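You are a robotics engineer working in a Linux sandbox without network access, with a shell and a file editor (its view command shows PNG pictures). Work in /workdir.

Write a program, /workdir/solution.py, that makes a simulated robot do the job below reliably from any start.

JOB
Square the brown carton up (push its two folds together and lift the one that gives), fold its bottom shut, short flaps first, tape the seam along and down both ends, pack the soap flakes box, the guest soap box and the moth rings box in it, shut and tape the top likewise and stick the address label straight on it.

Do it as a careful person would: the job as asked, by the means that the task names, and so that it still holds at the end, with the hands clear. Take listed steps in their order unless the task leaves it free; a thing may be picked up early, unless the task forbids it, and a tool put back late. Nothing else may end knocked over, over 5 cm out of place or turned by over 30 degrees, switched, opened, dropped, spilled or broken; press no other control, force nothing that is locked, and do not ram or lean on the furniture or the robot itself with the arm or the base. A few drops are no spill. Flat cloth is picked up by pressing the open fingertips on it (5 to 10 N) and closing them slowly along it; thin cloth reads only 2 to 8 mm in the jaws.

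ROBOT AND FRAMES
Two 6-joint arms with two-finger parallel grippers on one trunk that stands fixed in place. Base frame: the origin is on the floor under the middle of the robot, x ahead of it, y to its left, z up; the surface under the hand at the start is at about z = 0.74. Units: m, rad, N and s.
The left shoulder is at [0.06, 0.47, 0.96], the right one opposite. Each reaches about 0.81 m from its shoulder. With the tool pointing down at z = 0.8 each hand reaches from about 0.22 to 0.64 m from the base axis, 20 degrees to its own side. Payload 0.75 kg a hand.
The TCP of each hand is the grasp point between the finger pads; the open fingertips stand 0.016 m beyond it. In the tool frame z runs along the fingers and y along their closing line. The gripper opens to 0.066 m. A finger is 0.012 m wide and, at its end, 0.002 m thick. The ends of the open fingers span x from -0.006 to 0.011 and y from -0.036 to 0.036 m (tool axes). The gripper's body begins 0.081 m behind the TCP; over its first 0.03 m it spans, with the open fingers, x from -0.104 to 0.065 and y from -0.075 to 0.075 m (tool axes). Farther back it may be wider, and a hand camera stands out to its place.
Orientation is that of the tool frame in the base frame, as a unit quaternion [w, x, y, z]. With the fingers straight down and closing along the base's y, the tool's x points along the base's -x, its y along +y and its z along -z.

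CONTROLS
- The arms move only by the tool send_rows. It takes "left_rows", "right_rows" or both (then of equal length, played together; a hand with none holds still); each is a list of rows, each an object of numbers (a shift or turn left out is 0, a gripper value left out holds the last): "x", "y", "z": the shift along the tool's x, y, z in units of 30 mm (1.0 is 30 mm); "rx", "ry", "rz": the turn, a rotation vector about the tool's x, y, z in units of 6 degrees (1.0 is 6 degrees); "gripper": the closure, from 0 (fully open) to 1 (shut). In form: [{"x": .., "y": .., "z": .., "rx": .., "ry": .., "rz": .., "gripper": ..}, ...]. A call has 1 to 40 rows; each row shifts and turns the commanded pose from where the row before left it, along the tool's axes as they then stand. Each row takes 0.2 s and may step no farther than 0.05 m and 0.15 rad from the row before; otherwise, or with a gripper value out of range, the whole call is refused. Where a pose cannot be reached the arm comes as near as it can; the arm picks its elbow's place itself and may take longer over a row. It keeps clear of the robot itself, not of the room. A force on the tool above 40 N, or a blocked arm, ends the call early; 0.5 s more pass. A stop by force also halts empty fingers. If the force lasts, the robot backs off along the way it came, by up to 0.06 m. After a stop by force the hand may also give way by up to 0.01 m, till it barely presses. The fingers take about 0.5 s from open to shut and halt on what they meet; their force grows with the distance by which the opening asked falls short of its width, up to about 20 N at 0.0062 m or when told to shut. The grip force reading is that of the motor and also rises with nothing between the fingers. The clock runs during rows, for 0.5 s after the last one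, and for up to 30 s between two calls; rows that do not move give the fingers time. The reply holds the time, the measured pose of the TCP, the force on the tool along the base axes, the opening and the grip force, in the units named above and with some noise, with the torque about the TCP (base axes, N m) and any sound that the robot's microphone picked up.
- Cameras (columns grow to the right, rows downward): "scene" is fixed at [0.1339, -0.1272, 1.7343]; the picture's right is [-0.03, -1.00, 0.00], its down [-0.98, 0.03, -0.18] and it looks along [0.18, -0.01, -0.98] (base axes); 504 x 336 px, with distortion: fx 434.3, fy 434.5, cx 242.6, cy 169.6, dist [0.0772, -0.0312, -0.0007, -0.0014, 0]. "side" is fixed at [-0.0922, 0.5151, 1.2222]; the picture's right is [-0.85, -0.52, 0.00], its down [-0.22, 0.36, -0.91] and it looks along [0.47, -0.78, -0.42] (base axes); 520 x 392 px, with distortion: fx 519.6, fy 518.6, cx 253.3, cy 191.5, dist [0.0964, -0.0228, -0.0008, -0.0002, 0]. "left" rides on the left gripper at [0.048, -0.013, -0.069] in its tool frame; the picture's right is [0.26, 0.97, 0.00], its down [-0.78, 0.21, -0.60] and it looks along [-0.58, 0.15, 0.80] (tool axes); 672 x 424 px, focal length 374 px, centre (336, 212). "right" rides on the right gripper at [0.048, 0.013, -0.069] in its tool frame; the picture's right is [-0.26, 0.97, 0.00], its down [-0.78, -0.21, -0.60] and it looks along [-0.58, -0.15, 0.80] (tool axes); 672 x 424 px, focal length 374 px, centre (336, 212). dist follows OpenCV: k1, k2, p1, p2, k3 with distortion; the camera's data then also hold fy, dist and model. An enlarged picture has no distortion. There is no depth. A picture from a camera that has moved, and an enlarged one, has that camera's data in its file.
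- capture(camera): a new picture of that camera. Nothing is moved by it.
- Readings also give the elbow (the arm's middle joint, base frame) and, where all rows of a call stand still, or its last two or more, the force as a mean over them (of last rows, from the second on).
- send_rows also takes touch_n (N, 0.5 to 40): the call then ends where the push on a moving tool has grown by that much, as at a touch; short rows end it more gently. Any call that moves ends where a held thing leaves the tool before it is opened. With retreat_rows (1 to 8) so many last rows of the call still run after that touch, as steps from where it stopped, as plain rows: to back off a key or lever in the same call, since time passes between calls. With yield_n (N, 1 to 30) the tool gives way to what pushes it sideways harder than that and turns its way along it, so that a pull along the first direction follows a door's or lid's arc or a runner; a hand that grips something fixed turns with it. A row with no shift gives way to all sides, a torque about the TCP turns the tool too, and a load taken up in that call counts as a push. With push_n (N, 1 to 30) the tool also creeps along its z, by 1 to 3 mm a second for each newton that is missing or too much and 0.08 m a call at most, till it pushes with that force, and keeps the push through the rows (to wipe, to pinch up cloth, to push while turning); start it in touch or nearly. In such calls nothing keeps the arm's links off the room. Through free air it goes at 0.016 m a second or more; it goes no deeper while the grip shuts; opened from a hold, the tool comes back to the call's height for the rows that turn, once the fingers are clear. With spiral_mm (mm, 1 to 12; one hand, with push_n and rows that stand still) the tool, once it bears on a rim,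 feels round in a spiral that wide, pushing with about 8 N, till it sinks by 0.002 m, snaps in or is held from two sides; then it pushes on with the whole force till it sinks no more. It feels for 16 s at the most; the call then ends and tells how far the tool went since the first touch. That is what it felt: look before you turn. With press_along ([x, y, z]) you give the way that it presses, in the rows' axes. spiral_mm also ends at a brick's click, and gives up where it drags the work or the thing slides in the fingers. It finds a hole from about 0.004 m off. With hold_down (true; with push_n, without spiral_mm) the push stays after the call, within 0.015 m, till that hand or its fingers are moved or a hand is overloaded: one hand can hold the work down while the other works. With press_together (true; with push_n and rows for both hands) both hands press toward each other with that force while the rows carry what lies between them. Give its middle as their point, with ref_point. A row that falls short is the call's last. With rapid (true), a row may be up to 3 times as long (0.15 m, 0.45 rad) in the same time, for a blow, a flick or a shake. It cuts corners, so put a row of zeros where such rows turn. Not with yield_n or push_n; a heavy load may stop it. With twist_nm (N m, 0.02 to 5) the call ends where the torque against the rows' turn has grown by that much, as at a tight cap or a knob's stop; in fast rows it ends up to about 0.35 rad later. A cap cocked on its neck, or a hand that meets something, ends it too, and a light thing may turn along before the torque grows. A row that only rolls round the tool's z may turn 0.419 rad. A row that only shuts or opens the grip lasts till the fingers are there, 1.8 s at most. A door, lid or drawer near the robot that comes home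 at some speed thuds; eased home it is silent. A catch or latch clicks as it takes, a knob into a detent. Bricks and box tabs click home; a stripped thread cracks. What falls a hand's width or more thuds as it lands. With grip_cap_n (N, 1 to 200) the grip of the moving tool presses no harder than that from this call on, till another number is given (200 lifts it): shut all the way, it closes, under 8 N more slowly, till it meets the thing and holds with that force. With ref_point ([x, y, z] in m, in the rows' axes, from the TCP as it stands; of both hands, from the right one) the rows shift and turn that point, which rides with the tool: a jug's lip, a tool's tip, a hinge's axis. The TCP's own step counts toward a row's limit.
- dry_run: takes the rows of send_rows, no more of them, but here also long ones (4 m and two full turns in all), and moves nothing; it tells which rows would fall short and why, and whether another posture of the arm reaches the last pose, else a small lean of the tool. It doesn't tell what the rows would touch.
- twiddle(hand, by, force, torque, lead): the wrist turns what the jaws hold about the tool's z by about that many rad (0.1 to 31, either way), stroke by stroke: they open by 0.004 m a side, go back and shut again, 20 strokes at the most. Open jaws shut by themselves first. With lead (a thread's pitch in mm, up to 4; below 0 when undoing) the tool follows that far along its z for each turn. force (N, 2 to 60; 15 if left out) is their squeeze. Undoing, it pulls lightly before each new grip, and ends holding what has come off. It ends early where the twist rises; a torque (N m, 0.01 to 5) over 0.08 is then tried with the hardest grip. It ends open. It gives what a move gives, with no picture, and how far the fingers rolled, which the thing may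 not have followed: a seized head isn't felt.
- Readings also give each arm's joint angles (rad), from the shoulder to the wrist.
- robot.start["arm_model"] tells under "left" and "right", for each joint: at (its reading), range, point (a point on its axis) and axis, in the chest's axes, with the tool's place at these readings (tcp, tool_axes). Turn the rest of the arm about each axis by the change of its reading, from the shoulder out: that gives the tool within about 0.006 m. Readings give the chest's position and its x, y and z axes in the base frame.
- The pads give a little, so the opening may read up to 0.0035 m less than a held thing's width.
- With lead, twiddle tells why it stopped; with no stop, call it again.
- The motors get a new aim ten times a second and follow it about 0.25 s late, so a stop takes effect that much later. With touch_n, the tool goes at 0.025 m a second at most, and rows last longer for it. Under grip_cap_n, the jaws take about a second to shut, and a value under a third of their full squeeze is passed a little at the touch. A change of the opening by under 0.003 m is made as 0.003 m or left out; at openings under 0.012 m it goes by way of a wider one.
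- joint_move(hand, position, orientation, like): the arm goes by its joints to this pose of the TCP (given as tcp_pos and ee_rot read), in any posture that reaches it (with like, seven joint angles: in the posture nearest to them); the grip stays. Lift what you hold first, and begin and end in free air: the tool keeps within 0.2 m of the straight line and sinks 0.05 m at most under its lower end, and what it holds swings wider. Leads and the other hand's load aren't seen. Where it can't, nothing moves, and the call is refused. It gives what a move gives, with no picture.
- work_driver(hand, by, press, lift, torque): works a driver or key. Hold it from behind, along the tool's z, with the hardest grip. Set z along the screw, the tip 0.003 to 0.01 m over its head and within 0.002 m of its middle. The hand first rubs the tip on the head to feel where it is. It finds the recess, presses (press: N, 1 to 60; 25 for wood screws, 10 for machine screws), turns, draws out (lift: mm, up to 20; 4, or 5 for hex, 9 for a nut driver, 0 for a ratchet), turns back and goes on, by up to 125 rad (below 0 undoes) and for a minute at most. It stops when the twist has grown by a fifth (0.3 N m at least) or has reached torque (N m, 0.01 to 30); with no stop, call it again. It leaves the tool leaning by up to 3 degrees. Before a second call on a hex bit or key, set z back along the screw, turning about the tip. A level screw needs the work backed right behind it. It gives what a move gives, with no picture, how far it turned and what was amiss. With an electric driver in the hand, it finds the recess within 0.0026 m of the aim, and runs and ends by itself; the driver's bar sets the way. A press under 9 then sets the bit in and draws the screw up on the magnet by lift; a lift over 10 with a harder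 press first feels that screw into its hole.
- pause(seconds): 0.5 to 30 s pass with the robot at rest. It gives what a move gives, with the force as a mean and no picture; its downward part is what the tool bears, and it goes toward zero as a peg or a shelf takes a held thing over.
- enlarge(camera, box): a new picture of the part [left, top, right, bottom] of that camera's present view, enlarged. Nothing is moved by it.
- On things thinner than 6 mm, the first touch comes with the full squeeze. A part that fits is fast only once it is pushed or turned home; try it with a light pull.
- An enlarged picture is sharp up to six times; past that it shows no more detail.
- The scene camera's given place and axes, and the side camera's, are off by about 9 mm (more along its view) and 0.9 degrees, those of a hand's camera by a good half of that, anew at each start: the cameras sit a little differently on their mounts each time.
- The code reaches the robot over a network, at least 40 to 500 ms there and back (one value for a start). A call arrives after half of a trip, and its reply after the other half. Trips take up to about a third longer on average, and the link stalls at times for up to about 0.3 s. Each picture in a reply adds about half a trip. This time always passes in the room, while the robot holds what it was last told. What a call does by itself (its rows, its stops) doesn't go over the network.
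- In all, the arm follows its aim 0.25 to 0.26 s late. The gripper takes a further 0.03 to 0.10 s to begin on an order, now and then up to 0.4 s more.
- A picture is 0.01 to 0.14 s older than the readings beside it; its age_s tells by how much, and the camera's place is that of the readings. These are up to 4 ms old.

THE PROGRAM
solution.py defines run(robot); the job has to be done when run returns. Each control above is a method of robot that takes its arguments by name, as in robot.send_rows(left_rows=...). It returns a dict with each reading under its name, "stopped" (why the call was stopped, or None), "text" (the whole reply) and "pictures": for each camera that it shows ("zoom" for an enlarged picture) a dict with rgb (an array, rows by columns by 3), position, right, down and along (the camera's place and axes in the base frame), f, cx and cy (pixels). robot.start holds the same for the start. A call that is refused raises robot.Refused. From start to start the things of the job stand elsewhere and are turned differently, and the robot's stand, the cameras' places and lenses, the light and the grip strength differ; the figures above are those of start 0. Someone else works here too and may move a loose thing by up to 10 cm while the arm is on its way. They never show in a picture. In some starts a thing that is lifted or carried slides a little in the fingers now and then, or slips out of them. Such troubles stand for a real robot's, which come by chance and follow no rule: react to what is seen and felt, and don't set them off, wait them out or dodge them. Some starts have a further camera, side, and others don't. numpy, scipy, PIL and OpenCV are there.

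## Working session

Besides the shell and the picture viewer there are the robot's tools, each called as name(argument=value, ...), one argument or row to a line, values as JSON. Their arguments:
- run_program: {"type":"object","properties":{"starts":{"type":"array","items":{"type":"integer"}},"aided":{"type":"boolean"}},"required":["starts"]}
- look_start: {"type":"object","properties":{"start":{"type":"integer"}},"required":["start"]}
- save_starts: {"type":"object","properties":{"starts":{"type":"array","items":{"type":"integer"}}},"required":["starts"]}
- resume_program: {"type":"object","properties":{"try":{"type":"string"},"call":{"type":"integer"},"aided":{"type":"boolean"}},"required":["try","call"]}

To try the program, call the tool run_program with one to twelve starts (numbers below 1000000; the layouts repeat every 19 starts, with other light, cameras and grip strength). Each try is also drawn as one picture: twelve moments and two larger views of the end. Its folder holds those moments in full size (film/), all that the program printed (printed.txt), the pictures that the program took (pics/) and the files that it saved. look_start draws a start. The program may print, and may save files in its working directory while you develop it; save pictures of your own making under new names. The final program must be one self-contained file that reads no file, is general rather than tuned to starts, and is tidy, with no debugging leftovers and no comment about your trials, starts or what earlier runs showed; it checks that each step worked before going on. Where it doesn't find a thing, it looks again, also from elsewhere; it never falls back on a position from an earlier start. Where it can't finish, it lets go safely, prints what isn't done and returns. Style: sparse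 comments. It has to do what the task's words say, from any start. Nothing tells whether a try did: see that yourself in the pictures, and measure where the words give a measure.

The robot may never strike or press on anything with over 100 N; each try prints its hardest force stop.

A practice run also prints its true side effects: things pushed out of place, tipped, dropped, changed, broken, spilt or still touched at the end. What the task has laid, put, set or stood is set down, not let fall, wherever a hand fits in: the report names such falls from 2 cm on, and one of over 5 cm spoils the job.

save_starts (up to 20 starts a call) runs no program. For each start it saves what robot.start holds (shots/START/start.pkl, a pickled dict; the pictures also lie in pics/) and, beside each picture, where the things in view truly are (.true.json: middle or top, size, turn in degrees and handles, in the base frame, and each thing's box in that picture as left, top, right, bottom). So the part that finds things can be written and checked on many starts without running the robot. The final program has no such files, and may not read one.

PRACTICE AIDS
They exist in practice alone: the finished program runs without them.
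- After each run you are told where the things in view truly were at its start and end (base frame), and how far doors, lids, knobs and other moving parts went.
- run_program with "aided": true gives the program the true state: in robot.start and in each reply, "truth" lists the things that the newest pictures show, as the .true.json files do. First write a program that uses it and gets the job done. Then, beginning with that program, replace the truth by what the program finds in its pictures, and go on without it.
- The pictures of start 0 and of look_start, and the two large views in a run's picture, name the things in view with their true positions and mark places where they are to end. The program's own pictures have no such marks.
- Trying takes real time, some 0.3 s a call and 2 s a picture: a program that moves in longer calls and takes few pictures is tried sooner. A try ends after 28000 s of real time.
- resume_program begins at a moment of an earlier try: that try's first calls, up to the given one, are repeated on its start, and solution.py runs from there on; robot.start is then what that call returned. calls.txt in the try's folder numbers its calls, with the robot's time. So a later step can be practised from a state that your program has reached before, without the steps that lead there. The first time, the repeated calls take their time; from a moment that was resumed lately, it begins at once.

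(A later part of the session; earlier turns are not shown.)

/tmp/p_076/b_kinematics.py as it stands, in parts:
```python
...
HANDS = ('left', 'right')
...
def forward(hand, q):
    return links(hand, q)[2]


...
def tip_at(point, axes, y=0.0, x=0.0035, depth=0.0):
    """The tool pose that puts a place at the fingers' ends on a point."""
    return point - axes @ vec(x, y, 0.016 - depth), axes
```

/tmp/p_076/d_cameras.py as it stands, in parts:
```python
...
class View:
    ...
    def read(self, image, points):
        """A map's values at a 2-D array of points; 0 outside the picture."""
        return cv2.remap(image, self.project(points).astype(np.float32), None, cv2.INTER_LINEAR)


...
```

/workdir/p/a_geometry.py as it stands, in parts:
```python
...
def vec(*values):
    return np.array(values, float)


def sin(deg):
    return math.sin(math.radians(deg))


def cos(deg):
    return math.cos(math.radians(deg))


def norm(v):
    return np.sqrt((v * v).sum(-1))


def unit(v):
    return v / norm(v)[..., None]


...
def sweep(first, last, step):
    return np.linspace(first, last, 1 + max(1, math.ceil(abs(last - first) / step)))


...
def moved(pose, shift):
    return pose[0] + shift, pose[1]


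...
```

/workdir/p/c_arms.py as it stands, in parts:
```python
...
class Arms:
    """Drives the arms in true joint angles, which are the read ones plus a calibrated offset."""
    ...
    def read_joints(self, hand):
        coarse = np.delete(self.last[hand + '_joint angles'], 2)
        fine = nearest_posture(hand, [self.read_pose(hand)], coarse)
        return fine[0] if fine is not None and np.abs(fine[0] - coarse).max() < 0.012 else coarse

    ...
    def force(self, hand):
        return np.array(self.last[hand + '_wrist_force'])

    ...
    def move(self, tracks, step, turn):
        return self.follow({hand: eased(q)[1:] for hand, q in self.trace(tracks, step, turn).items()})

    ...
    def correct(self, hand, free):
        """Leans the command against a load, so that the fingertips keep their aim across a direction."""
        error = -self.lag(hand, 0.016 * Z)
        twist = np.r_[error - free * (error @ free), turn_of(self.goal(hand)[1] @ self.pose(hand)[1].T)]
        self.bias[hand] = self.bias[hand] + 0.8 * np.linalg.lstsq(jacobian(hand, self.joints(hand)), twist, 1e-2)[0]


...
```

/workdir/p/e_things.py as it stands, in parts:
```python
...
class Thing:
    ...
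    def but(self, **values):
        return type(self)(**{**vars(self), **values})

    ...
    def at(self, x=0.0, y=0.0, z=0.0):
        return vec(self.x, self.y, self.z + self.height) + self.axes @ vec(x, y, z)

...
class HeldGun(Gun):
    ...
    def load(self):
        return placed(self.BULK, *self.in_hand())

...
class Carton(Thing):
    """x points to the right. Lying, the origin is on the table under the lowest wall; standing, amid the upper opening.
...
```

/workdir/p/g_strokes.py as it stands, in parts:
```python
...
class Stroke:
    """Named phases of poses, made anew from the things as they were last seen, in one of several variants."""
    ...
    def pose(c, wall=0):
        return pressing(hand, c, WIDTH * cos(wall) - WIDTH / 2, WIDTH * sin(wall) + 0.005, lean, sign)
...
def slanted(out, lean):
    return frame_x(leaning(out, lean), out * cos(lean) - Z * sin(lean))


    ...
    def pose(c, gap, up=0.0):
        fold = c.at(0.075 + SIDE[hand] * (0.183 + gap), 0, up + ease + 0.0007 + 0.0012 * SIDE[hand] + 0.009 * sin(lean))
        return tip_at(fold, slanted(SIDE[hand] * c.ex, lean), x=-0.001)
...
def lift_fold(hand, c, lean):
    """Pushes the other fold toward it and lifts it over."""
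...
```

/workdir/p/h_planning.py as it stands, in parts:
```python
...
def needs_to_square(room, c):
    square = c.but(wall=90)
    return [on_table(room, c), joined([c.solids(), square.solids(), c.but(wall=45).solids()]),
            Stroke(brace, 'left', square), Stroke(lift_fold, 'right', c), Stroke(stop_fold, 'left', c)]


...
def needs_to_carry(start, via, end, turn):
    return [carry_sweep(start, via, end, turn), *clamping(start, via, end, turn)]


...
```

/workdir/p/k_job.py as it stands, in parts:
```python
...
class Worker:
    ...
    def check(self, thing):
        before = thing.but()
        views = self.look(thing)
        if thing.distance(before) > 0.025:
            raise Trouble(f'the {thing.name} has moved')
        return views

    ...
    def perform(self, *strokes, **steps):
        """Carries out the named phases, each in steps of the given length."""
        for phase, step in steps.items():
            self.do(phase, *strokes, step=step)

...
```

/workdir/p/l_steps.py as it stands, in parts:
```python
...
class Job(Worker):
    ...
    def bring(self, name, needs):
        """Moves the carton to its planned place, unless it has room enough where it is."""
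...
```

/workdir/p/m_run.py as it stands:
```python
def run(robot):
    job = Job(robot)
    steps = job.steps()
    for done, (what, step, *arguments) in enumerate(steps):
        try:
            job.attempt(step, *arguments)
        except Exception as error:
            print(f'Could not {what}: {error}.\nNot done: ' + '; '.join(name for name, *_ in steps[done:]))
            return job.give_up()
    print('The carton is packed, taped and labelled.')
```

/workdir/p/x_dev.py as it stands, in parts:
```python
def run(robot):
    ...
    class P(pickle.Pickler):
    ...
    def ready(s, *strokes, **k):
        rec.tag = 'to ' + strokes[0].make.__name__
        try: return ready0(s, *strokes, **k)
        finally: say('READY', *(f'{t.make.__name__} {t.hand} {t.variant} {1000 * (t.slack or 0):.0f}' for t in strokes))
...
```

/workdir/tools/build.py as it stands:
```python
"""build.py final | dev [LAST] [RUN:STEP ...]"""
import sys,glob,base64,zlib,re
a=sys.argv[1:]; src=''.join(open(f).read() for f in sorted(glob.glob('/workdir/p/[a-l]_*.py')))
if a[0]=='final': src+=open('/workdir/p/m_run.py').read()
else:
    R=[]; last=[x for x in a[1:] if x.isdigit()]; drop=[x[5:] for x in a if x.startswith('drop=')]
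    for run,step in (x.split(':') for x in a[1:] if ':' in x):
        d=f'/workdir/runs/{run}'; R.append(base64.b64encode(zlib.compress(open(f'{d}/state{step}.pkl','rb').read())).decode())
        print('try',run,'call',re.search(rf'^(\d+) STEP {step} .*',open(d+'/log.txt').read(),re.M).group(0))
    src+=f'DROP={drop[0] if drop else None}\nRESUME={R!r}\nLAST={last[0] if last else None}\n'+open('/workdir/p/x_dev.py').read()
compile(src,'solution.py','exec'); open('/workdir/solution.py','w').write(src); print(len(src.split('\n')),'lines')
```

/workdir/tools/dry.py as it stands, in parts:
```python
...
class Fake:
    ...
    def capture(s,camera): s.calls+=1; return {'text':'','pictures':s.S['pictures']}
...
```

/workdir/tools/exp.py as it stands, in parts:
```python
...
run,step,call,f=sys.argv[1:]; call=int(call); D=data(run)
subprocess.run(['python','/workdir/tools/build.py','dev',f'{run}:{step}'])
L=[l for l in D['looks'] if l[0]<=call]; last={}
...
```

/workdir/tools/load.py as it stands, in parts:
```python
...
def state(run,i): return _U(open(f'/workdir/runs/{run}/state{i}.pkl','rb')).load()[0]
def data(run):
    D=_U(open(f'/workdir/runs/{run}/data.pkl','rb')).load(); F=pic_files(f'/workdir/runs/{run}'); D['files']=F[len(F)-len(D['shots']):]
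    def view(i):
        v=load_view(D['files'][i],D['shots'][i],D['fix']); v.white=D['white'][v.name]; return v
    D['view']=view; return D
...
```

```bash
cd /workdir && awk '$1>=592 && $1<=614' runs/101_start98/log.txt | cut -c1-230 | head -40; awk '$1>=395 && $1<=480' runs/101_start98/log.txt | grep -v '^[0-9]*    to\|^[0-9]*    recover' | cut -c1-200 | head -60
```

```text
592    carry.clamp send_ L[-4, 22, 5] w66.0 R[-6, -22, 7] w66.0
593    carry.clamp send_ L[-4, 26, 7] w66.0 R[-5, -27, 6] w66.0
594    carry.lift send_ L[5, 12, -7] w65.2 R[4, -12, -7] w65.6
595    carry.go send_ L[-4, 19, 2] w65.6 R[3, -13, -8] w65.6
596    carry.lower send_ L[-2, 18, 4] w65.2 R[-7, -12, 8] w66.0
597    carry.free send_ L[6, -6, -5] w65.6 R[-4, 2, 4] w65.6
598    carry.away send_ L[1, -1, -4] w65.6 R[0, 2, -6] w65.6
601 LOOK#55 carton 330,-175,-99.0 w87 n52 r87 f44 l89 -> 329,-174,-99.6 w89 n48 r86 f43 l93 share 0.90 sl | T [0.25, -0.163, 0.864] -100.0 t90 w90/90 F49 R87 B44 L87
602    to take_gun send_ R[-1, 0, -2] w65.6
602 READY take_gun right {} 15
605 LOOK#56 tape gun 349,-421,-20.6 -> 350,-422,-19.9 share 0.75 sr | T [0.434, -0.437, 0.769] -20.0 t0
606    take_gun.near send_ R[2, 1, 4] w65.6
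609 LOOK#57 tape gun 350,-422,-19.9 -> 351,-422,-19.9 share 0.71 sr | T [0.434, -0.437, 0.769] -20.0 t0
610    take_gun.around send_ R[1, 0, 4] w65.6
611    take_gun.around send_ R[0, 0, 8] w21.6
612    take_gun.lift send_ R[2, 1, 1] w0.0
612 STOP send_rows stopped in row 10 (right hand): the held thing left the tool; the commanded pose is now the measured one []
612 NOTE take_gun.lift Try 1 of 6: a hand was stopped.
613    recover joint R[-2, -1, -3] w0.0
614    recover send_ L[2, -1, -4] w65.6
395    stop_fold.squeeze send_ L[-2, 14, 8] w66.0 R[2, -33, 4] w66.0
395 NOTE stop_fold.squeeze Try 3 of 6: the carton does not open.
416 LOOK#34 carton 395,26,-89.3 w2 n0 r0 f0 l0 -> 395,26,-89.1 w2 n0 r0 f0 l0 share 0.70 s | T [0.394, 0.025, 0.742] -90.0 t0 w?/? F? R? B? L?
417 READY watch left {'side': 0, 'steep': 48, 'flip': 1} 15
418 READY watch right {'side': 0, 'steep': 48, 'flip': 1} 15
422 LOOK#35 carton 395,26,-89.1 w2 n0 r0 f0 l0 -> 396,26,-89.2 w2 n0 r0 f0 l0 share 0.51 slr | T [0.394, 0.025, 0.742] -90.0 t0 w11/11 F? R0 B-1 L-0
422 RECOVERED cart 395,27,-90.1 w12 n0 r0 f0 l0 T [0.394, 0.025, 0.742] -90.0 t0 w11/11 F? R0 B-1 L-0; labe 473,242,-115.6 T [0.496, 0.229, 0.777] -116.0 t0; tape 349,-421,-20.6 T -; soap 280,420,-44.
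424 READY tow left {'lean': 40, 'sign': 1} 14
428 LOOK#36 carton 395,27,-90.1 w12 n0 r0 f0 l0 -> 394,28,-90.1 w12 n0 r0 f0 l0 share 0.93 slr | T [0.394, 0.025, 0.742] -90.0 t0 w11/11 F1 R0 B-1 L-0
436 LOOK#37 carton 346,-38,-90.1 w12 n0 r0 f0 l0 -> 345,-33,-89.6 w7 n0 r0 f0 l0 share 0.74 slr | T [0.344, -0.037, 0.742] -89.0 t0 w3/3 F0 R0 B-1 L-0
439 READY tow right {'lean': 0, 'sign': 1} 15
442 LOOK#38 carton 345,-33,-89.6 w7 n0 r0 f0 l0 -> 346,-37,-89.3 w4 n0 r0 f0 l0 share 0.90 sr | T [0.344, -0.037, 0.742] -89.0 t0 w3/3 F0 R0 B-1 L-0
449 LOOK#39 carton 346,-38,-89.6 w7 n0 r0 f0 l0 -> 347,-35,-89.4 w4 n0 r0 f0 l0 share 0.88 sr | T [0.346, -0.035, 0.742] -89.0 t0 w2/2 F0 R0 B-1 L-0
453 READY slide left {'lean': 12} 15 slide right {'lean': 12} 15
457 LOOK#40 carton 347,-35,-89.4 w4 n0 r0 f0 l0 -> 347,-34,-89.3 w4 n0 r0 f0 l0 share 0.82 slr | T [0.346, -0.035, 0.742] -89.0 t0 w2/2 F0 R0 B-1 L-0
458    slide.near send_ L[0, -1, 3] w65.6 R[-1, 0, 3] w65.6
459    slide.down send_ L[-6, 8, 9] w66.0 R[0, 0, 3] w65.6
460    slide.down send_ L[-3, 5, 0] w65.6
461    slide.clamp send_ L[-4, 13, 6] w65.6 R[-6, -9, 4] w65.6
462    slide.go send_ L[3, 1, 0] w65.6 R[-6, -8, 3] w65.6
463    slide.free send_ L[5, -9, 0] w65.6 R[2, 1, -1] w65.6
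464    slide.away send_ L[0, -1, -5] w65.6 R[0, 0, -5] w65.6
468 LOOK#41 carton 346,-38,-84.0 w4 n0 r0 f0 l0 -> 342,-41,-84.1 w4 n0 r0 f0 l0 share 0.83 slr | T [0.342, -0.042, 0.742] -84.0 t0 w2/2 F? R0 B? L-0
470 READY stop_fold left {} 10 lift_fold right {'lean': 30} 4
474 LOOK#42 carton 342,-41,-84.1 w4 n0 r0 f0 l0 -> 342,-42,-84.1 w4 n0 r0 f0 l0 share 0.94 slr | T [0.342, -0.042, 0.742] -84.0 t0 w2/2 F0 R0 B? L-0
475    stop_fold.near send_ L[-4, 5, 3] w65.6 R[-4, -2, 3] w65.6
476    stop_fold.down send_ L[-7, 10, 10] w66.0 R[-4, -2, 4] w65.6
477    stop_fold.squeeze send_ L[-10, 20, 12] w65.6 R[0, -17, 14] w65.6
478    stop_fold.squeeze send_ L[-10, 25, 14] w65.6 R[7, -12, -5] w66.0
479    stop_fold.squeeze send_ L[-6, 20, 18] w65.6 R[0, -14, -3] w65.6
480    stop_fold.squeeze send_ L[-2, 17, 18] w65.6 R[1, -14, 1] w65.6
```

```bash
cd /workdir && grep -n "stop_fold\.\|READY stop_fold\|brace\." runs/101_start98/log.txt | cut -d: -f2- | cut -c1-150 | sed -n 9,60p; grep "stop_fold\.\|READY stop_fold" runs/101_start97/log.txt | cut -c1-150; sed -n '/^@stroke(cost=0.8, lean=(30, 22))/,/^def brace/p' p/g_strokes.py
```

```text
266 NOTE stop_fold.squeeze Try 1 of 6: the carton does not open.
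311 READY stop_fold left {} 10 lift_fold right {'lean': 30} 8
316    stop_fold.near send_ L[-4, 5, 1] w65.6 R[-4, 0, 4] w66.0
317    stop_fold.down send_ L[-5, 9, 5] w65.6 R[-5, -1, 3] w66.0
318    stop_fold.squeeze send_ L[-7, 18, 11] w65.6 R[1, -18, 14] w66.0
319    stop_fold.squeeze send_ L[-7, 20, 13] w66.0 R[8, -13, -6] w66.0
320    stop_fold.squeeze send_ L[-4, 19, 17] w66.0 R[3, -16, -4] w66.0
321    stop_fold.squeeze send_ L[-1, 13, 12] w66.0 R[4, -23, -1] w66.0
322    stop_fold.squeeze send_ L[-1, 7, 11] w66.0 R[5, -28, 1] w66.0
322 NOTE stop_fold.squeeze Try 2 of 6: the carton does not open.
383 READY stop_fold left {} 10 lift_fold right {'lean': 30} 6
388    stop_fold.near send_ L[-4, 6, 3] w65.6 R[1, -1, 3] w66.0
389    stop_fold.down send_ L[-3, 8, 6] w65.6 R[-4, -1, 3] w66.0
390    stop_fold.squeeze send_ L[-8, 18, 9] w65.6 R[0, -17, 13] w66.0
391    stop_fold.squeeze send_ L[-6, 23, 13] w66.0 R[7, -12, -6] w66.0
392    stop_fold.squeeze send_ L[-10, 28, 17] w66.0 R[2, -16, -5] w66.0
393    stop_fold.squeeze send_ L[-2, 19, 18] w66.0 R[4, -22, -1] w66.0
394    stop_fold.squeeze send_ L[0, 9, 11] w66.0 R[4, -26, 1] w66.0
395    stop_fold.squeeze send_ L[-2, 14, 8] w66.0 R[2, -33, 4] w66.0
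395 NOTE stop_fold.squeeze Try 3 of 6: the carton does not open.
470 READY stop_fold left {} 10 lift_fold right {'lean': 30} 4
475    stop_fold.near send_ L[-4, 5, 3] w65.6 R[-4, -2, 3] w65.6
476    stop_fold.down send_ L[-7, 10, 10] w66.0 R[-4, -2, 4] w65.6
477    stop_fold.squeeze send_ L[-10, 20, 12] w65.6 R[0, -17, 14] w65.6
478    stop_fold.squeeze send_ L[-10, 25, 14] w65.6 R[7, -12, -5] w66.0
479    stop_fold.squeeze send_ L[-6, 20, 18] w65.6 R[0, -14, -3] w65.6
480    stop_fold.squeeze send_ L[-2, 17, 18] w65.6 R[1, -14, 1] w65.6
481    stop_fold.squeeze send_ L[0, 7, 12] w65.6 R[0, -10, 0] w65.6
482    stop_fold.squeeze send_ L[0, 11, 11] w65.6 R[2, -9, 1] w65.6
483    stop_fold.squeeze send_ L[0, 14, 12] w66.0 R[-3, -15, 12] w65.6
484    stop_fold.squeeze send_ L[-4, 17, 18] w66.0 R[-2, -14, 16] w65.6
485    stop_fold.squeeze send_ L[-3, 19, 18] w66.0 R[-2, -11, 17] w65.6
486    stop_fold.squeeze send_ L[-3, 13, 14] w65.6 R[-3, -8, 17] w65.6
487    stop_fold.squeeze send_ L[-2, 10, 14] w65.6 R[-1, -7, 18] w65.6
488    stop_fold.away send_ L[1, -2, -5] w65.6
497    brace.near send_ L[-2, 4, 4] w0.0
498    brace.fold send_ L[-10, 7, 1] w0.0
499    brace.away send_ L[3, -4, -6] w0.0
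183 READY stop_fold left {} 12 lift_fold right {'lean': 30} 15
188    stop_fold.near send_ L[-2, 4, 3] w66.0 R[-4, 0, 4] w65.4
189    stop_fold.down send_ L[-4, 6, 2] w66.0 R[-5, -1, 4] w65.4
190    stop_fold.squeeze send_ L[-6, 16, 6] w66.0 R[-5, -15, 7] w65.7
191    stop_fold.squeeze send_ L[-6, 18, 11] w66.0 R[5, -12, -6] w65.4
192    stop_fold.squeeze send_ L[-8, 23, 11] w66.0 R[0, -14, -4] w65.7
193    stop_fold.squeeze send_ L[6, 9, 6] w66.0 R[-1, -13, 0] w65.4
194    stop_fold.squeeze send_ L[6, 0, 0] w66.0 R[0, -11, 0] w65.4
195    stop_fold.squeeze send_ L[6, 3, 3] w65.7 R[-1, -9, 2] w65.4
196    stop_fold.squeeze send_ L[5, 5, 1] w65.7 R[-7, -16, 13] w66.0
197    stop_fold.squeeze send_ L[2, 8, 8] w65.7 R[-6, -15, 16] w65.7
198    stop_fold.squeeze send_ L[2, 8, 6] w66.0 R[-6, -12, 17] w65.7
199    stop_fold.squeeze send_ L[1, 7, 4] w65.7 R[-4, -10, 17] w65.4
200    stop_fold.squeeze send_ L[0, 5, 4] w65.7 R[-4, -8, 17] w65.4
201    stop_fold.away send_ L[0, 1, -5] w66.0
@stroke(cost=0.8, lean=(30, 22))
def lift_fold(hand, c, lean):
    """Pushes the other fold toward it and lifts it over."""
    def pose(angle, gap=0.0):
        fold = vec(0.213 + 0.147 * cos(angle), 0.004 + 0.147 * sin(angle))
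        x, z = fold + gap * unit(fold)
        depth = np.interp(angle, [20, 70], [0.0025, 0.005])
        return tip_at(c.at(x - 0.105, 0, z - np.interp(angle, [50, 90], [0, 0.008])),
                      slanted(c.ex, np.interp(angle, [30, 90], [lean, -10])), x=-0.001 - 0.42 * depth, depth=depth)
    first, opening, rest = wall_angles(c)
    return dict(start=[raised(pose(first, 0.014), 0.055)], near=[raised(pose(first, 0.012), 0.012)],
                down=[pose(first, 0.012)], squeeze=[pose(first, -0.012 if opening else -0.004)],
                open=[pose(angle, -0.0133 + angle / 6000) for angle in opening],
                upright=[pose(angle, -0.005) for angle in rest],
                lift=[raised(pose(90, -0.005), 0.03)], away=[raised(pose(90, 0.02), 0.08)])


@stroke(0, swing=(30, 10), dip=(0.2, 0.45), sign=(1, -1))
def brace(hand, c, swing, dip, sign):
```

```bash
cd /workdir && export OMP_NUM_THREADS=1 && cat > /tmp/w1.py <<'E'
exec(open('/workdir/tools/load.py').read())
D=data('101_start98')
for (a,b,x,y) in ((261,266,.345,-.041),(389,395,.342,-.04),(476,484,.342,-.042)):
    c=Carton(x=x,y=y,yaw=-84.2,z=state('101_start98',2).carton.z)
    for n,tag,k,r,heard in D['trace']:
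        if a<=n<=b and k!='pause':
            out=[];P=[]
            for h in HANDS:
                A=Arms.__new__(Arms); A.last=r; p,R=forward(h,A.read_joints(h)+D['fix'][h][6:])
                t=[(p+R@vec(-.001,s*.033,.016)-c.at())@c.axes*1000 for s in (1,-1)]; t.sort(key=lambda v:v[1]); P.append((t[0]+t[1])/2)
                out+=[h[0].upper(),t[0].round(0),t[1].round(0),np.round(np.array(r[h+'_wrist_force'])@c.axes)]
            d=P[1]-P[0]; print(n,*out,'d %.0f ang %.1f'%(norm(d),math.degrees(math.atan2(d[2],d[0]))))
    print()
E
python /tmp/w1.py | cut -c1-200; cat runs/101_start98/printed.txt | head -3; ls runs/101_start98/film
```

```text
261 L [-111.  -33.    3.] [-110.   33.    3.] [-10.  -4.   8.] R [266. -29.   7.] [267.  37.   8.] [ 0. -4.  4.] d 377 ang 0.7
262 L [-110.  -31.    2.] [-110.   35.    2.] [-20.  -6.  12.] R [252. -24.   7.] [254.  42.   8.] [16. -4. 14.] d 363 ang 0.8
263 L [-110.  -31.    3.] [-109.   35.    3.] [-26.  -7.  14.] R [253. -31.  18.] [254.  35.  18.] [14.  7. -5.] d 363 ang 2.5
264 L [-110.  -31.    3.] [-108.   35.    2.] [-29.  -8.  18.] R [250. -33.  50.] [252.  33.  49.] [17.  2. -4.] d 363 ang 7.5
265 L [-110.  -30.    4.] [-109.   36.    4.] [-20.  -1.  18.] R [246. -31.  77.] [246.  35.  77.] [22.  2. -1.] d 363 ang 11.6
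266 L [-111.  -30.    5.] [-110.   36.    5.] [-10.  -0.  12.] R [239. -26.  91.] [240.  40.  93.] [28. -1.  0.] d 361 ang 14.0

389 L [-112.  -29.    3.] [-111.   37.    3.] [-8. -2.  6.] R [267. -30.   7.] [268.  36.   8.] [ 0. -4.  3.] d 379 ang 0.7
390 L [-110.  -27.    3.] [-109.   39.    3.] [-19.  -6.   9.] R [253. -22.   6.] [254.  44.   8.] [17. -2. 13.] d 363 ang 0.7
391 L [-110.  -26.    3.] [-108.   40.    3.] [-24.  -4.  13.] R [253. -30.  19.] [254.  36.  19.] [13.  6. -6.] d 363 ang 2.6
392 L [-110.  -26.    3.] [-108.   40.    2.] [-29.  -7.  17.] R [251. -31.  49.] [252.  35.  48.] [16.  0. -5.] d 363 ang 7.3
393 L [-110.  -26.    3.] [-108.   40.    4.] [-19.  -0.  18.] R [246. -27.  77.] [247.  39.  77.] [22.  1. -1.] d 363 ang 11.7
394 L [-110.  -26.    5.] [-110.   40.    4.] [-9.  1. 11.] R [239. -22.  92.] [240.  44.  94.] [26.  1.  1.] d 360 ang 14.2
395 L [-111.  -26.    6.] [-111.   40.    6.] [-14.  -1.   8.] R [235. -19. 109.] [235.  47. 111.] [33. -1.  4.] d 361 ang 16.7

476 L [-110.  -34.    2.] [-110.   32.    3.] [-11.  -6.  10.] R [268. -30.   8.] [268.  36.   8.] [ 1. -4.  4.] d 378 ang 0.8
477 L [-109.  -32.    2.] [-109.   34.    3.] [-20.  -8.  12.] R [254. -24.   6.] [255.  42.   7.] [17. -2. 14.] d 363 ang 0.7
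478 L [-109.  -32.    3.] [-109.   34.    3.] [-25.  -8.  14.] R [253. -32.  20.] [253.  34.  21.] [13.  5. -5.] d 363 ang 2.8
479 L [-108.  -32.    3.] [-108.   34.    3.] [-21.  -4.  18.] R [248. -33.  50.] [249.  33.  50.] [14. -1. -3.] d 360 ang 7.6
480 L [-107.  -31.    4.] [-108.   35.    3.] [-17.  -1.  18.] R [236. -33.  78.] [236.  33.  78.] [14. -0.  1.] d 352 ang 12.3
481 L [-108.  -31.    5.] [-108.   35.    5.] [-7.  1. 12.] R [222. -28.  98.] [223.  38.  98.] [10. -1.  0.] d 344 ang 15.8
482 L [-108.  -31.    6.] [-108.   35.    6.] [-11.   1.  11.] R [206. -28. 114.] [207.  38. 115.] [10.  1.  1.] d 333 ang 19.0
483 L [-108.  -29.    8.] [-108.   37.    8.] [-14.   1.  12.] R [192. -26. 125.] [193.  40. 127.] [14. -4. 12.] d 323 ang 21.5
484 L [-107.  -27.    9.] [-107.   39.   10.] [-17.  -2.  18.] R [169. -25. 139.] [170.  41. 141.] [13. -4. 16.] d 306 ang 25.4

94 park_box.near Try 1 of 6: the soap flakes box has moved.
266 stop_fold.squeeze Try 1 of 6: the carton does not open.
322 stop_fold.squeeze Try 2 of 6: the carton does not open.
00_0s.png
01_44s.png
02_104s.png
03_180s.png
04_284s.png
05_392s.png
06_605s.png
07_838s.png
08_1024s.png
09_1214s.png
10_1504s.png
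11_1623s.png
```

```bash
cd /workdir && python - <<'E'
import glob,re
for f in sorted(glob.glob('runs/*/log.txt')):
    t=open(f).read(); run=f.split('/')[1]
    if int(run[:3])<83: continue
    for m in re.finditer(r'READY stop_fold left {} \d+ lift_fold right \{\'lean\': (\d+)\}.*\n.*LOOK\S* carton \S+ .*?-> (\S+) w(\d+).*\n((?:.*stop_fold\.(?:near|down|squeeze).*\n)+)',t):
        F=re.findall(r'L\[(-?\d+), (-?\d+), (-?\d+)\].*R\[(-?\d+), (-?\d+), (-?\d+)\]',m[4])
        s=int(run.split('start')[1]); print(run,s%19,m[1],m[2],'w'+m[3],'Lz',F[1][2],'R',*(-int(x[4]) for x in F[2:8]),'FAIL' if 'not open' in m[4] else '')
E
```

```text
083_start15 15 30 354,-31,-89.4 w2 Lz 3 R 15 14 18 10 12 8 
083_start16 16 30 351,-107,-90.1 w2 Lz 3 R 15 14 17 14 10 10 
083_start18 18 30 393,-31,-91.2 w2 Lz 3 R 13 10 15 15 10 11 
083_start26 7 30 348,38,-89.9 w2 Lz 3 R 21 12 14 16 14 18 
083_start30 11 30 352,-28,-89.1 w2 Lz 2 R 14 10 17 11 10 9 
083_start31 12 30 350,-31,-90.2 w2 Lz 3 R 15 15 17 17 13 10 
083_start4 4 30 339,-31,-90.2 w2 Lz 3 R 15 15 19 15 14 12 
083_start9 9 30 325,-118,-90.0 w2 Lz 2 R 21 15 13 14 10 11 
091_start19 0 30 333,-93,-90.3 w2 Lz 2 R 21 15 16 17 11 11 
091_start22 3 30 344,-39,-84.1 w2 Lz 3 R 15 12 16 21 26 4 
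091_start28 9 30 324,-100,-90.2 w2 Lz 3 R 18 17 17 15 10 12 
091_start32 13 30 325,-31,-90.1 w2 Lz 3 R 23 16 14 19 16 13 
091_start33 14 30 352,-31,-90.3 w2 Lz 2 R 18 13 17 16 11 13 
091_start35 16 30 351,-101,-90.3 w2 Lz 3 R 11 13 16 10 9 9 
091_start49 11 30 355,-26,-89.3 w2 Lz 3 R 13 10 16 11 9 9 
091_start50 12 30 351,-32,-90.4 w2 Lz 3 R 16 13 16 16 14 14 
092_start20 1 30 351,-32,-90.5 w2 Lz 3 R 21 15 17 17 15 13 
092_start28 9 30 325,-107,-89.7 w2 Lz 2 R 18 16 15 17 11 13 
092_start57 0 30 326,-100,-89.8 w2 Lz 3 R 13 16 17 14 12 13 
092_start59 2 30 349,-31,-90.3 w2 Lz 2 R 15 12 12 12 11 10 
092_start61 4 30 354,-86,-84.3 w2 Lz 4 R 15 15 14 10 11 9 
092_start62 5 30 324,-29,-89.6 w2 Lz 2 R 17 14 12 17 12 11 
092_start63 6 30 345,-15,-90.2 w2 Lz 3 R 16 14 17 12 11 12 
092_start64 7 30 347,39,-90.3 w2 Lz 2 R 18 13 14 16 11 14 
092_start67 10 30 350,-29,-90.6 w2 Lz 2 R 16 15 19 12 13 11 
094_start64 7 30 349,37,-90.4 w2 Lz 3 R 20 14 12 14 11 14 
094_start67 10 30 350,-30,-90.2 w2 Lz 3 R 19 14 14 15 13 11 
094_start68 11 30 354,-30,-88.7 w2 Lz 3 R 15 12 15 11 10 8 
094_start69 12 30 385,-125,-86.8 w2 Lz 3 R 11 12 10 8 9 8 
094_start70 13 30 328,-32,-89.3 w2 Lz 3 R 22 17 16 17 14 10 
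094_start71 14 30 351,-30,-90.0 w2 Lz 3 R 16 12 13 14 11 12 
094_start73 16 30 350,-101,-89.9 w2 Lz 3 R 14 12 13 13 10 10 
095_start65 8 30 330,-107,-90.0 w2 Lz 3 R 16 14 14 15 9 8 
095_start68 11 30 354,-31,-88.8 w2 Lz 3 R 14 13 16 10 7 8 
095_start72 15 30 352,-32,-89.7 w2 Lz 4 R 20 15 15 10 8 7 
095_start75 18 30 346,-28,-89.6 w2 Lz 2 R 18 14 18 14 10 10 
095_start76 0 30 325,-91,-90.4 w2 Lz 3 R 13 16 18 16 13 12 
095_start77 1 30 349,-32,-90.3 w2 Lz 2 R 17 16 18 16 15 14 
095_start78 2 30 348,-30,-90.0 w2 Lz 2 R 15 12 14 14 12 10 
095_start79 3 30 342,-39,-83.3 w2 Lz 3 R 15 13 16 11 10 10 
095_start80 4 30 342,-30,-90.2 w2 Lz 3 R 19 15 13 15 11 10 
095_start81 5 30 326,-31,-90.2 w2 Lz 2 R 20 15 15 17 14 13 
101_start85 9 30 326,-100,-90.0 w2 Lz 3 R 17 15 14 14 11 9 
101_start92 16 30 350,-100,-90.3 w2 Lz 3 R 14 12 10 13 9 10 
101_start94 18 30 347,-31,-89.7 w2 Lz 3 R 15 13 18 14 10 10 
101_start95 0 30 325,-100,-90.1 w2 Lz 3 R 12 16 17 17 12 11 
101_start96 1 30 350,-31,-90.2 w2 Lz 4 R 18 14 17 17 15 12 
101_start97 2 30 348,-30,-89.8 w2 Lz 2 R 15 12 14 13 11 9 
101_start98 3 30 345,-41,-84.3 w2 Lz 8 R 17 13 17 21 28 FAIL
101_start98 3 30 346,-40,-83.9 w2 Lz 5 R 18 13 16 23 28 FAIL
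101_start98 3 30 346,-40,-84.6 w2 Lz 6 R 17 12 16 22 26 33 FAIL
101_start98 3 30 342,-42,-84.1 w4 Lz 10 R 17 12 14 14 10 9 
```

```bash
cd /workdir && export OMP_NUM_THREADS=1 && python - <<'E'
s=open('tools/build.py').read()
s=s.replace("    src+=f'DROP=","    src+=''.join(open(x[6:]).read() for x in a if x.startswith('patch='))\n    src+=f'DROP=").replace("for x in a[1:] if ':' in x)","for x in a[1:] if ':' in x and '=' not in x)")
open('tools/build.py','w').write(s)
E
cat > /tmp/pa.py <<'E'

TRIES=1
lift_fold.variants=[dict(lean=40),dict(lean=40)]
E
python tools/build.py dev 0 101_start98:2 patch=/tmp/pa.py; grep -n "STEP [23]" runs/101_start98/log.txt
```

```text
try 101_start98 call 186 STEP 2 square the carton up clock 316 real 415 MB 385
2771 lines
102:186 STEP 2 square the carton up clock 316 real 415 MB 385
319:505 STEP 3 stand it on its head clock 723 real 821 MB 385
```

resume_program(
  try="101_start98",
  call=186,
  aided=true,
)

```text
start 98: the program ran to its end; ended at 340 s after 23 calls; force stops 0; side effects: none; picture: runs/102_start98/film.png
truly, at the start (base frame, m): soap flakes box middle [0.317, 0.153, 0.77], turned -96.0 degrees; brown carton inside top [0.272, -0.063, 0.818], turned -81.0 degrees; guest soap box middle [0.281, 0.281, 0.76], turned 80.0 degrees; moth rings box middle [0.222, 0.181, 0.771], turned -79.0 degrees; address label middle [0.473, 0.24, 0.815], turned -116.0 degrees; brown carton left wall middle [0.309, -0.027, 0.748], turned to 2.0 degrees (shut 90.0, open 0.0); brown carton left top flap middle [0.39, -0.014, 0.748], turned to 0.0 degrees (shut 90.0, open 0.0); brown carton back wall middle [0.336, -0.205, 0.751], turned to 178.0 degrees (shut 90.0, open 0.0); brown carton front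 top flap middle [0.399, -0.044, 0.742], turned to 0.0 degrees (shut 90.0, open 0.0); brown carton back top flap middle [0.422, -0.192, 0.751], turned to 0.0 degrees (shut 90.0, open 0.0); brown carton left bottom flap middle [0.227, -0.04, 0.748], turned to 0.0 degrees (shut 90.0, open 0.0); brown carton front bottom flap middle [0.228, -0.07, 0.742], turned to 0.0 degrees (shut 90.0, open 0.0); brown carton back bottom flap middle [0.251, -0.218, 0.751], turned to 0.0 degrees (shut 90.0, open 0.0); brown carton right wall middle [0.341, -0.235, 0.744], turned to 2.0 degrees (shut 90.0, open 0.0); brown carton right top flap middle [0.422, -0.222, 0.744], turned to -0.0 degrees (shut 90.0, open 0.0); brown carton right bottom flap middle [0.259, -0.247, 0.744], turned to -0.0 degrees (shut 90.0, open 0.0)
truly, at the end (base frame, m): brown carton middle [0.341, -0.042, 0.742], turned -84.0 degrees; soap flakes box middle [0.28, 0.419, 0.77], turned -45.0 degrees; brown carton inside top [0.299, -0.047, 0.818], turned -84.0 degrees; guest soap box middle [0.427, 0.368, 0.76], turned 179.0 degrees; moth rings box middle [0.379, 0.468, 0.771], turned -89.0 degrees; address label middle [0.473, 0.24, 0.815], turned -116.0 degrees; brown carton left wall middle [0.337, -0.012, 0.748], turned to 2.0 degrees (shut 90.0, open 0.0); brown carton right wall middle [0.359, -0.221, 0.744], turned to 2.0 degrees (shut 90.0, open 0.0); brown carton left top flap middle [0.419, -0.004, 0.748], turned to 0.0 degrees (shut 90.0, open 0.0); brown carton back wall middle [0.356, -0.191, 0.751], turned to 178.0 degrees (shut 90.0, open 0.0); brown carton right top flap middle [0.441, -0.213, 0.744], turned to 0.2 degrees (shut 90.0, open 0.0); brown carton left bottom flap middle [0.255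, -0.021, 0.748], turned to 0.0 degrees (shut 90.0, open 0.0); brown carton right bottom flap middle [0.277, -0.23, 0.744], turned to -0.0 degrees (shut 90.0, open 0.0); brown carton back top flap middle [0.442, -0.182, 0.751], turned to 0.0 degrees (shut 90.0, open 0.0); red tape gun middle [0.434, -0.437, 0.769], turned -20.0 degrees; brown carton front top flap middle [0.426, -0.033, 0.742], turned to 0.2 degrees (shut 90.0, open 0.0)
truly, parts that move: brown carton left wall turns from 90 (shut) to 0 (open) degrees: 2 at the start, 2 to 2 on the way, 2 at the end; brown carton left top flap turns from 90 (shut) to 0 (open) degrees: 0 at the start, 0 to 0 on the way, 0 at the end; brown carton back wall turns from 90 (shut) to 0 (open) degrees: 178 at the start, 178 to 178 on the way, 178 at the end; brown carton front top flap turns from 90 (shut) to 0 (open) degrees: 0 at the start, 0 to 0.2 on the way, 0.2 at the end; brown carton back top flap turns from 90 (shut) to 0 (open) degrees: 0 at the start, 0 to 0 on the way, 0 at the end; brown carton left bottom flap turns from 90 (shut) to 0 (open) degrees: 0 at the start, 0 to 0 on the way, 0 at the end; brown carton front bottom flap turns from 90 (shut) to 0 (open) degrees: 0 at the start, 0 to 0 on the way, 0 at the end; brown carton back bottom flap turns from 90 (shut) to 0 (open) degrees: 0 at the start, 0 to 0 on the way, 0 at the end
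204 to stop_fold Try 1 of 1: no room for the right hand to work.
2 square the carton up: Trouble('every try failed') | call 209 real 23 MB 113
```

```bash
cd /workdir && export OMP_NUM_THREADS=1 && cat > /tmp/pa.py <<'E'

TRIES=1
def square(self):
    arms, c = self.arms, self.carton
    via, end = self.plan['stand'].thing, self.plan['bottom'].thing
    self.bring('square', lambda c: needs_to_square(self.room, c) + needs_to_carry(c.but(wall=85, left=45), via, end, 90))
    left, right = both = Stroke(stop_fold, 'left', c), Stroke(lift_fold, 'right', c)
    self.ready(*both)
    self.check(c)
    def tell(tag):
        r = arms.robot.capture(camera='scene'); T = {t['name']: t for t in r['truth']}
        P = [(arms.pose(h)[0] + arms.pose(h)[1] @ vec(-.001, 0, .016) - c.at()) @ c.axes * 1000 for h in HANDS]
        print(tag, 'wall', [T[k]['now'] for k in T if 't wall' in k and 'now' in T[k]][:1], 'tilt', T.get('brown carton', {}).get('tilt'), 'L', P[0].round(), (arms.force('left') @ c.axes).round(), 'R', P[1].round(), (arms.force('right') @ c.axes).round(), 'd', norm(P[1] - P[0]).round())
    self.perform(*both, near=0.02, down=0.004, squeeze=0.005); tell('sq')
    one, other = left['open'][0], right['open'][0]
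    arms.correct('left', Z); arms.correct('right', c.ex)
    self.move({'left': [one], 'right': [other]}, 0.008); tell('8')
    for extra in sweep(0.003, 0.03, 0.003):
        self.move({'right': [moved(other, -extra * c.ex)]}, 0.004); tell('extra %.0f' % (extra * 1000))
        if arms.force('right') @ c.ex > 35 or (arms.pose('right')[0] - other[0]) @ c.ex < -0.002: break
Job.square = square
E
python tools/build.py dev 0 101_start98:2 patch=/tmp/pa.py
```

```text
try 101_start98 call 186 STEP 2 square the carton up clock 316 real 415 MB 385
2789 lines
```

resume_program(
  try="101_start98",
  call=186,
  aided=true,
)

```text
start 98: the program ran to its end; ended at 362 s after 46 calls; force stops 0; side effects: parcel right is still touched; parcel back is still touched; parcel left is still touched; picture: runs/103_start98/film.png
truly, at the start (base frame, m): soap flakes box middle [0.317, 0.153, 0.77], turned -96.0 degrees; brown carton inside top [0.272, -0.063, 0.818], turned -81.0 degrees; guest soap box middle [0.281, 0.281, 0.76], turned 80.0 degrees; moth rings box middle [0.222, 0.181, 0.771], turned -79.0 degrees; address label middle [0.473, 0.24, 0.815], turned -116.0 degrees; brown carton left wall middle [0.309, -0.027, 0.748], turned to 2.0 degrees (shut 90.0, open 0.0); brown carton left top flap middle [0.39, -0.014, 0.748], turned to 0.0 degrees (shut 90.0, open 0.0); brown carton back wall middle [0.336, -0.205, 0.751], turned to 178.0 degrees (shut 90.0, open 0.0); brown carton front top flap middle [0.399, -0.044, 0.742], turned to 0.0 degrees (shut 90.0, open 0.0); brown carton back top flap middle [0.422, -0.192, 0.751], turned to 0.0 degrees (shut 90.0, open 0.0); brown carton left bottom flap middle [0.227, -0.04, 0.748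], turned to 0.0 degrees (shut 90.0, open 0.0); brown carton front bottom flap middle [0.228, -0.07, 0.742], turned to 0.0 degrees (shut 90.0, open 0.0); brown carton back bottom flap middle [0.251, -0.218, 0.751], turned to 0.0 degrees (shut 90.0, open 0.0); brown carton right wall middle [0.341, -0.235, 0.744], turned to 2.0 degrees (shut 90.0, open 0.0); brown carton right top flap middle [0.422, -0.222, 0.744], turned to -0.0 degrees (shut 90.0, open 0.0); brown carton right bottom flap middle [0.259, -0.247, 0.744], turned to -0.0 degrees (shut 90.0, open 0.0)
truly, at the end (base frame, m): brown carton middle [0.342, -0.039, 0.744], turned -85.0 degrees; soap flakes box middle [0.28, 0.419, 0.77], turned -45.0 degrees; brown carton inside top [0.3, -0.04, 0.821], turned -85.0 degrees; guest soap box middle [0.427, 0.368, 0.76], turned 179.0 degrees; moth rings box middle [0.379, 0.468, 0.771], turned -89.0 degrees; address label middle [0.473, 0.24, 0.815], turned -116.0 degrees; brown carton left wall middle [0.339, -0.008, 0.75], turned to 2.1 degrees (shut 90.0, open 0.0); brown carton right wall middle [0.356, -0.218, 0.752], turned to 2.0 degrees (shut 90.0, open 0.0); brown carton right top flap middle [0.438, -0.211, 0.752], turned to 0.3 degrees (shut 90.0, open 0.0); brown carton left top flap middle [0.422, -0.002, 0.75], turned to -0.0 degrees (shut 90.0, open 0.0); brown carton left bottom flap middle [0.257, -0.015, 0.75], turned to 0.0 degrees (shut 90.0, open 0.0); brown carton back wall middle [0.354, -0.188, 0.758], turned to 178.0 degrees (shut 90.0, open 0.0); brown carton right bottom flap middle [0.274, -0.224, 0.752], turned to -0.0 degrees (shut 90.0, open 0.0); brown carton back top flap middle [0.44, -0.181, 0.758], turned to 0.0 degrees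 (shut 90.0, open 0.0); brown carton front top flap middle [0.428, -0.032, 0.745], turned to 0.2 degrees (shut 90.0, open 0.0); brown carton front bottom flap middle [0.256, -0.045, 0.744], turned to 0.0 degrees (shut 90.0, open 0.0)
truly, parts that move: brown carton left wall turns from 90 (shut) to 0 (open) degrees: 2 at the start, 2 to 2.1 on the way, 2.1 at the end; brown carton left top flap turns from 90 (shut) to 0 (open) degrees: 0 at the start, 0 to 0 on the way, -0 at the end; brown carton back wall turns from 90 (shut) to 0 (open) degrees: 178 at the start, 178 to 178 on the way, 178 at the end; brown carton front top flap turns from 90 (shut) to 0 (open) degrees: 0 at the start, 0 to 0.3 on the way, 0.2 at the end; brown carton back top flap turns from 90 (shut) to 0 (open) degrees: 0 at the start, 0 to 0 on the way, 0 at the end; brown carton left bottom flap turns from 90 (shut) to 0 (open) degrees: 0 at the start, 0 to 0 on the way, 0 at the end; brown carton front bottom flap turns from 90 (shut) to 0 (open) degrees: 0 at the start, 0 to 0 on the way, 0 at the end; brown carton back bottom flap turns from 90 (shut) to 0 (open) degrees: 0 at the start, 0 to 0 on the way, 0 at the end
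214 stop_fold.squeeze sq wall [2.0] tilt 0 L [-109.    2.    3.] [-18.  -5.  10.] R [255.   8.   7.] [17. -3. 11.] d 363.0
216 stop_fold.squeeze 8 wall [2.0] tilt 2 L [-109.    2.    2.] [-25.  -8.  14.] R [253.   2.  20.] [12.  7. -6.] d 363.0
218 stop_fold.squeeze extra 3 wall [2.0] tilt 2 L [-109.    2.    2.] [-25.  -7.  14.] R [253.   2.  21.] [18. -2. -3.] d 363.0
220 stop_fold.squeeze extra 6 wall [2.0] tilt 2 L [-109.    3.    2.] [-24.  -6.  13.] R [253.   3.  21.] [22. -3. -0.] d 363.0
222 stop_fold.squeeze extra 9 wall [2.1] tilt 2 L [-110.    3.    2.] [-24.  -6.  14.] R [253.   5.  20.] [25. -4. -0.] d 363.0
224 stop_fold.squeeze extra 12 wall [2.1] tilt 2 L [-110.    4.    2.] [-25.  -6.  16.] R [253.   5.  20.] [27. -2.  2.] d 363.0
226 stop_fold.squeeze extra 15 wall [2.1] tilt 2 L [-110.    4.    2.] [-25.  -5.  16.] R [252.   6.  20.] [30. -6.  4.] d 363.0
228 stop_fold.squeeze extra 18 wall [2.1] tilt 2 L [-111.    5.    2.] [-25.  -4.  17.] R [252.   6.  18.] [32. -6.  4.] d 363.0
230 stop_fold.squeeze extra 21 wall [2.1] tilt 2 L [-111.    5.    3.] [-25.  -5.  18.] R [252.   6.  17.] [34. -6.  4.] d 363.0
232 stop_fold.squeeze extra 24 wall [2.1] tilt 1 L [-111.    5.    3.] [-26.  -5.  18.] R [251.   6.  17.] [36. -7.  4.] d 363.0
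finished | call 232 real 48 MB 113
```

```bash
cd /workdir && export OMP_NUM_THREADS=1 && python - <<'E'
s=open('/tmp/pa.py').read()
i=s.index("    for extra in sweep")
s=s[:i]+'''    self.move({'right': [moved(other, -0.008 * c.ex)]}, 0.004); tell('extra')
    for angle in (14, 20, 26, 32):
        fold = vec(0.213 + 0.147 * cos(angle), 0.004 + 0.147 * sin(angle)); x, z = fold - 0.019 * unit(fold)
        pose = tip_at(c.at(x - 0.105, 0, z), slanted(c.ex, 30), x=-0.001 - 0.42 * 0.0025, depth=0.0025)
        self.move({'right': [pose]}, 0.008); tell(angle)
Job.square = square
'''
open('/tmp/pb.py','w').write(s)
E
python tools/build.py dev 0 101_start98:2 patch=/tmp/pb.py
```

```text
try 101_start98 call 186 STEP 2 square the carton up clock 316 real 415 MB 385
2791 lines
```

resume_program(
  try="101_start98",
  call=186,
  aided=true,
)

```text
start 98: the program ran to its end; ended at 377 s after 57 calls; force stops 0; side effects: parcel right is still touched; parcel back is still touched; parcel left is still touched; picture: runs/104_start98/film.png
truly, at the start (base frame, m): soap flakes box middle [0.317, 0.153, 0.77], turned -96.0 degrees; brown carton inside top [0.272, -0.063, 0.818], turned -81.0 degrees; guest soap box middle [0.281, 0.281, 0.76], turned 80.0 degrees; moth rings box middle [0.222, 0.181, 0.771], turned -79.0 degrees; address label middle [0.473, 0.24, 0.815], turned -116.0 degrees; brown carton left wall middle [0.309, -0.027, 0.748], turned to 2.0 degrees (shut 90.0, open 0.0); brown carton left top flap middle [0.39, -0.014, 0.748], turned to 0.0 degrees (shut 90.0, open 0.0); brown carton back wall middle [0.336, -0.205, 0.751], turned to 178.0 degrees (shut 90.0, open 0.0); brown carton front top flap middle [0.399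, -0.044, 0.742], turned to 0.0 degrees (shut 90.0, open 0.0); brown carton back top flap middle [0.422, -0.192, 0.751], turned to 0.0 degrees (shut 90.0, open 0.0); brown carton left bottom flap middle [0.227, -0.04, 0.748], turned to 0.0 degrees (shut 90.0, open 0.0); brown carton front bottom flap middle [0.228, -0.07, 0.742], turned to 0.0 degrees (shut 90.0, open 0.0); brown carton back bottom flap middle [0.251, -0.218, 0.751], turned to 0.0 degrees (shut 90.0, open 0.0); brown carton right wall middle [0.341, -0.235, 0.744], turned to 2.0 degrees (shut 90.0, open 0.0); brown carton right top flap middle [0.422, -0.222, 0.744], turned to -0.0 degrees (shut 90.0, open 0.0); brown carton right bottom flap middle [0.259, -0.247, 0.744], turned to -0.0 degrees (shut 90.0, open 0.0)
truly, at the end (base frame, m): brown carton middle [0.34, -0.039, 0.76], turned -86.0 degrees; soap flakes box middle [0.28, 0.419, 0.77], turned -45.0 degrees; brown carton inside top [0.297, -0.028, 0.836], turned -86.0 degrees; guest soap box middle [0.427, 0.368, 0.76], turned 179.0 degrees; moth rings box middle [0.379, 0.468, 0.771], turned -89.0 degrees; address label middle [0.473, 0.24, 0.815], turned -116.0 degrees; brown carton left wall middle [0.338, -0.008, 0.761], turned to 2.1 degrees (shut 90.0, open 0.0); brown carton right wall middle [0.353, -0.215, 0.794], turned to 2.0 degrees (shut 90.0, open 0.0); brown carton right top flap middle [0.435, -0.209, 0.794], turned to 0.2 degrees (shut 90.0, open 0.0); brown carton left top flap middle [0.42, -0.002, 0.761], turned to -0.0 degrees (shut 90.0, open 0.0); brown carton left bottom flap middle [0.256, -0.014, 0.761], turned to 0.0 degrees (shut 90.0, open 0.0); brown carton back wall middle [0.351, -0.184, 0.795], turned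 to 178.0 degrees (shut 90.0, open 0.0); brown carton right bottom flap middle [0.271, -0.221, 0.794], turned to 0.1 degrees (shut 90.0, open 0.0); brown carton back top flap middle [0.437, -0.178, 0.795], turned to 0.0 degrees (shut 90.0, open 0.0); brown carton front top flap middle [0.426, -0.032, 0.76], turned to 0.2 degrees (shut 90.0, open 0.0); brown carton front bottom flap middle [0.254, -0.045, 0.76], turned to 0.1 degrees (shut 90.0, open 0.0)
truly, parts that move: brown carton left wall turns from 90 (shut) to 0 (open) degrees: 2 at the start, 2 to 2.1 on the way, 2.1 at the end; brown carton left top flap turns from 90 (shut) to 0 (open) degrees: 0 at the start, 0 to 0 on the way, -0 at the end; brown carton back wall turns from 90 (shut) to 0 (open) degrees: 178 at the start, 178 to 178 on the way, 178 at the end; brown carton front top flap turns from 90 (shut) to 0 (open) degrees: 0 at the start, 0 to 0.2 on the way, 0.2 at the end; brown carton back top flap turns from 90 (shut) to 0 (open) degrees: 0 at the start, 0 to 0 on the way, 0 at the end; brown carton left bottom flap turns from 90 (shut) to 0 (open) degrees: 0 at the start, 0 to 0 on the way, 0 at the end; brown carton front bottom flap turns from 90 (shut) to 0 (open) degrees: 0 at the start, 0 to 0.1 on the way, 0.1 at the end; brown carton back bottom flap turns from 90 (shut) to 0 (open) degrees: 0 at the start, 0 to 0 on the way, 0 at the end
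231 stop_fold.squeeze sq wall [2.0] tilt 0 L [-108.    1.    3.] [-20.  -8.  11.] R [255.   8.   7.] [16. -5.  8.] d 363.0
233 stop_fold.squeeze 8 wall [2.0] tilt 2 L [-108.    1.    3.] [-23.  -7.  13.] R [254.   3.  19.] [15.  6. -7.] d 363.0
235 stop_fold.squeeze extra wall [2.0] tilt 2 L [-108.    1.    3.] [-25.  -6.  14.] R [254.   4.  19.] [25. -2.  0.] d 363.0
237 stop_fold.squeeze 14 wall [2.1] tilt 4 L [-109.    2.    2.] [-20.  -3.  21.] R [253.   5.  31.] [26.  1. -5.] d 363.0
239 stop_fold.squeeze 20 wall [2.1] tilt 6 L [-110.    2.    2.] [-23.  -5.  20.] R [251.   4.  45.] [27. -1. -3.] d 363.0
241 stop_fold.squeeze 26 wall [2.1] tilt 8 L [-110.    2.    2.] [-24.  -5.  20.] R [249.   5.  58.] [32. -1. -1.] d 363.0
243 stop_fold.squeeze 32 wall [2.1] tilt 10 L [-110.    3.    2.] [-24.  -5.  20.] R [247.   6.  70.] [34. -2. -0.] d 363.0
finished | call 243 real 56 MB 115
```

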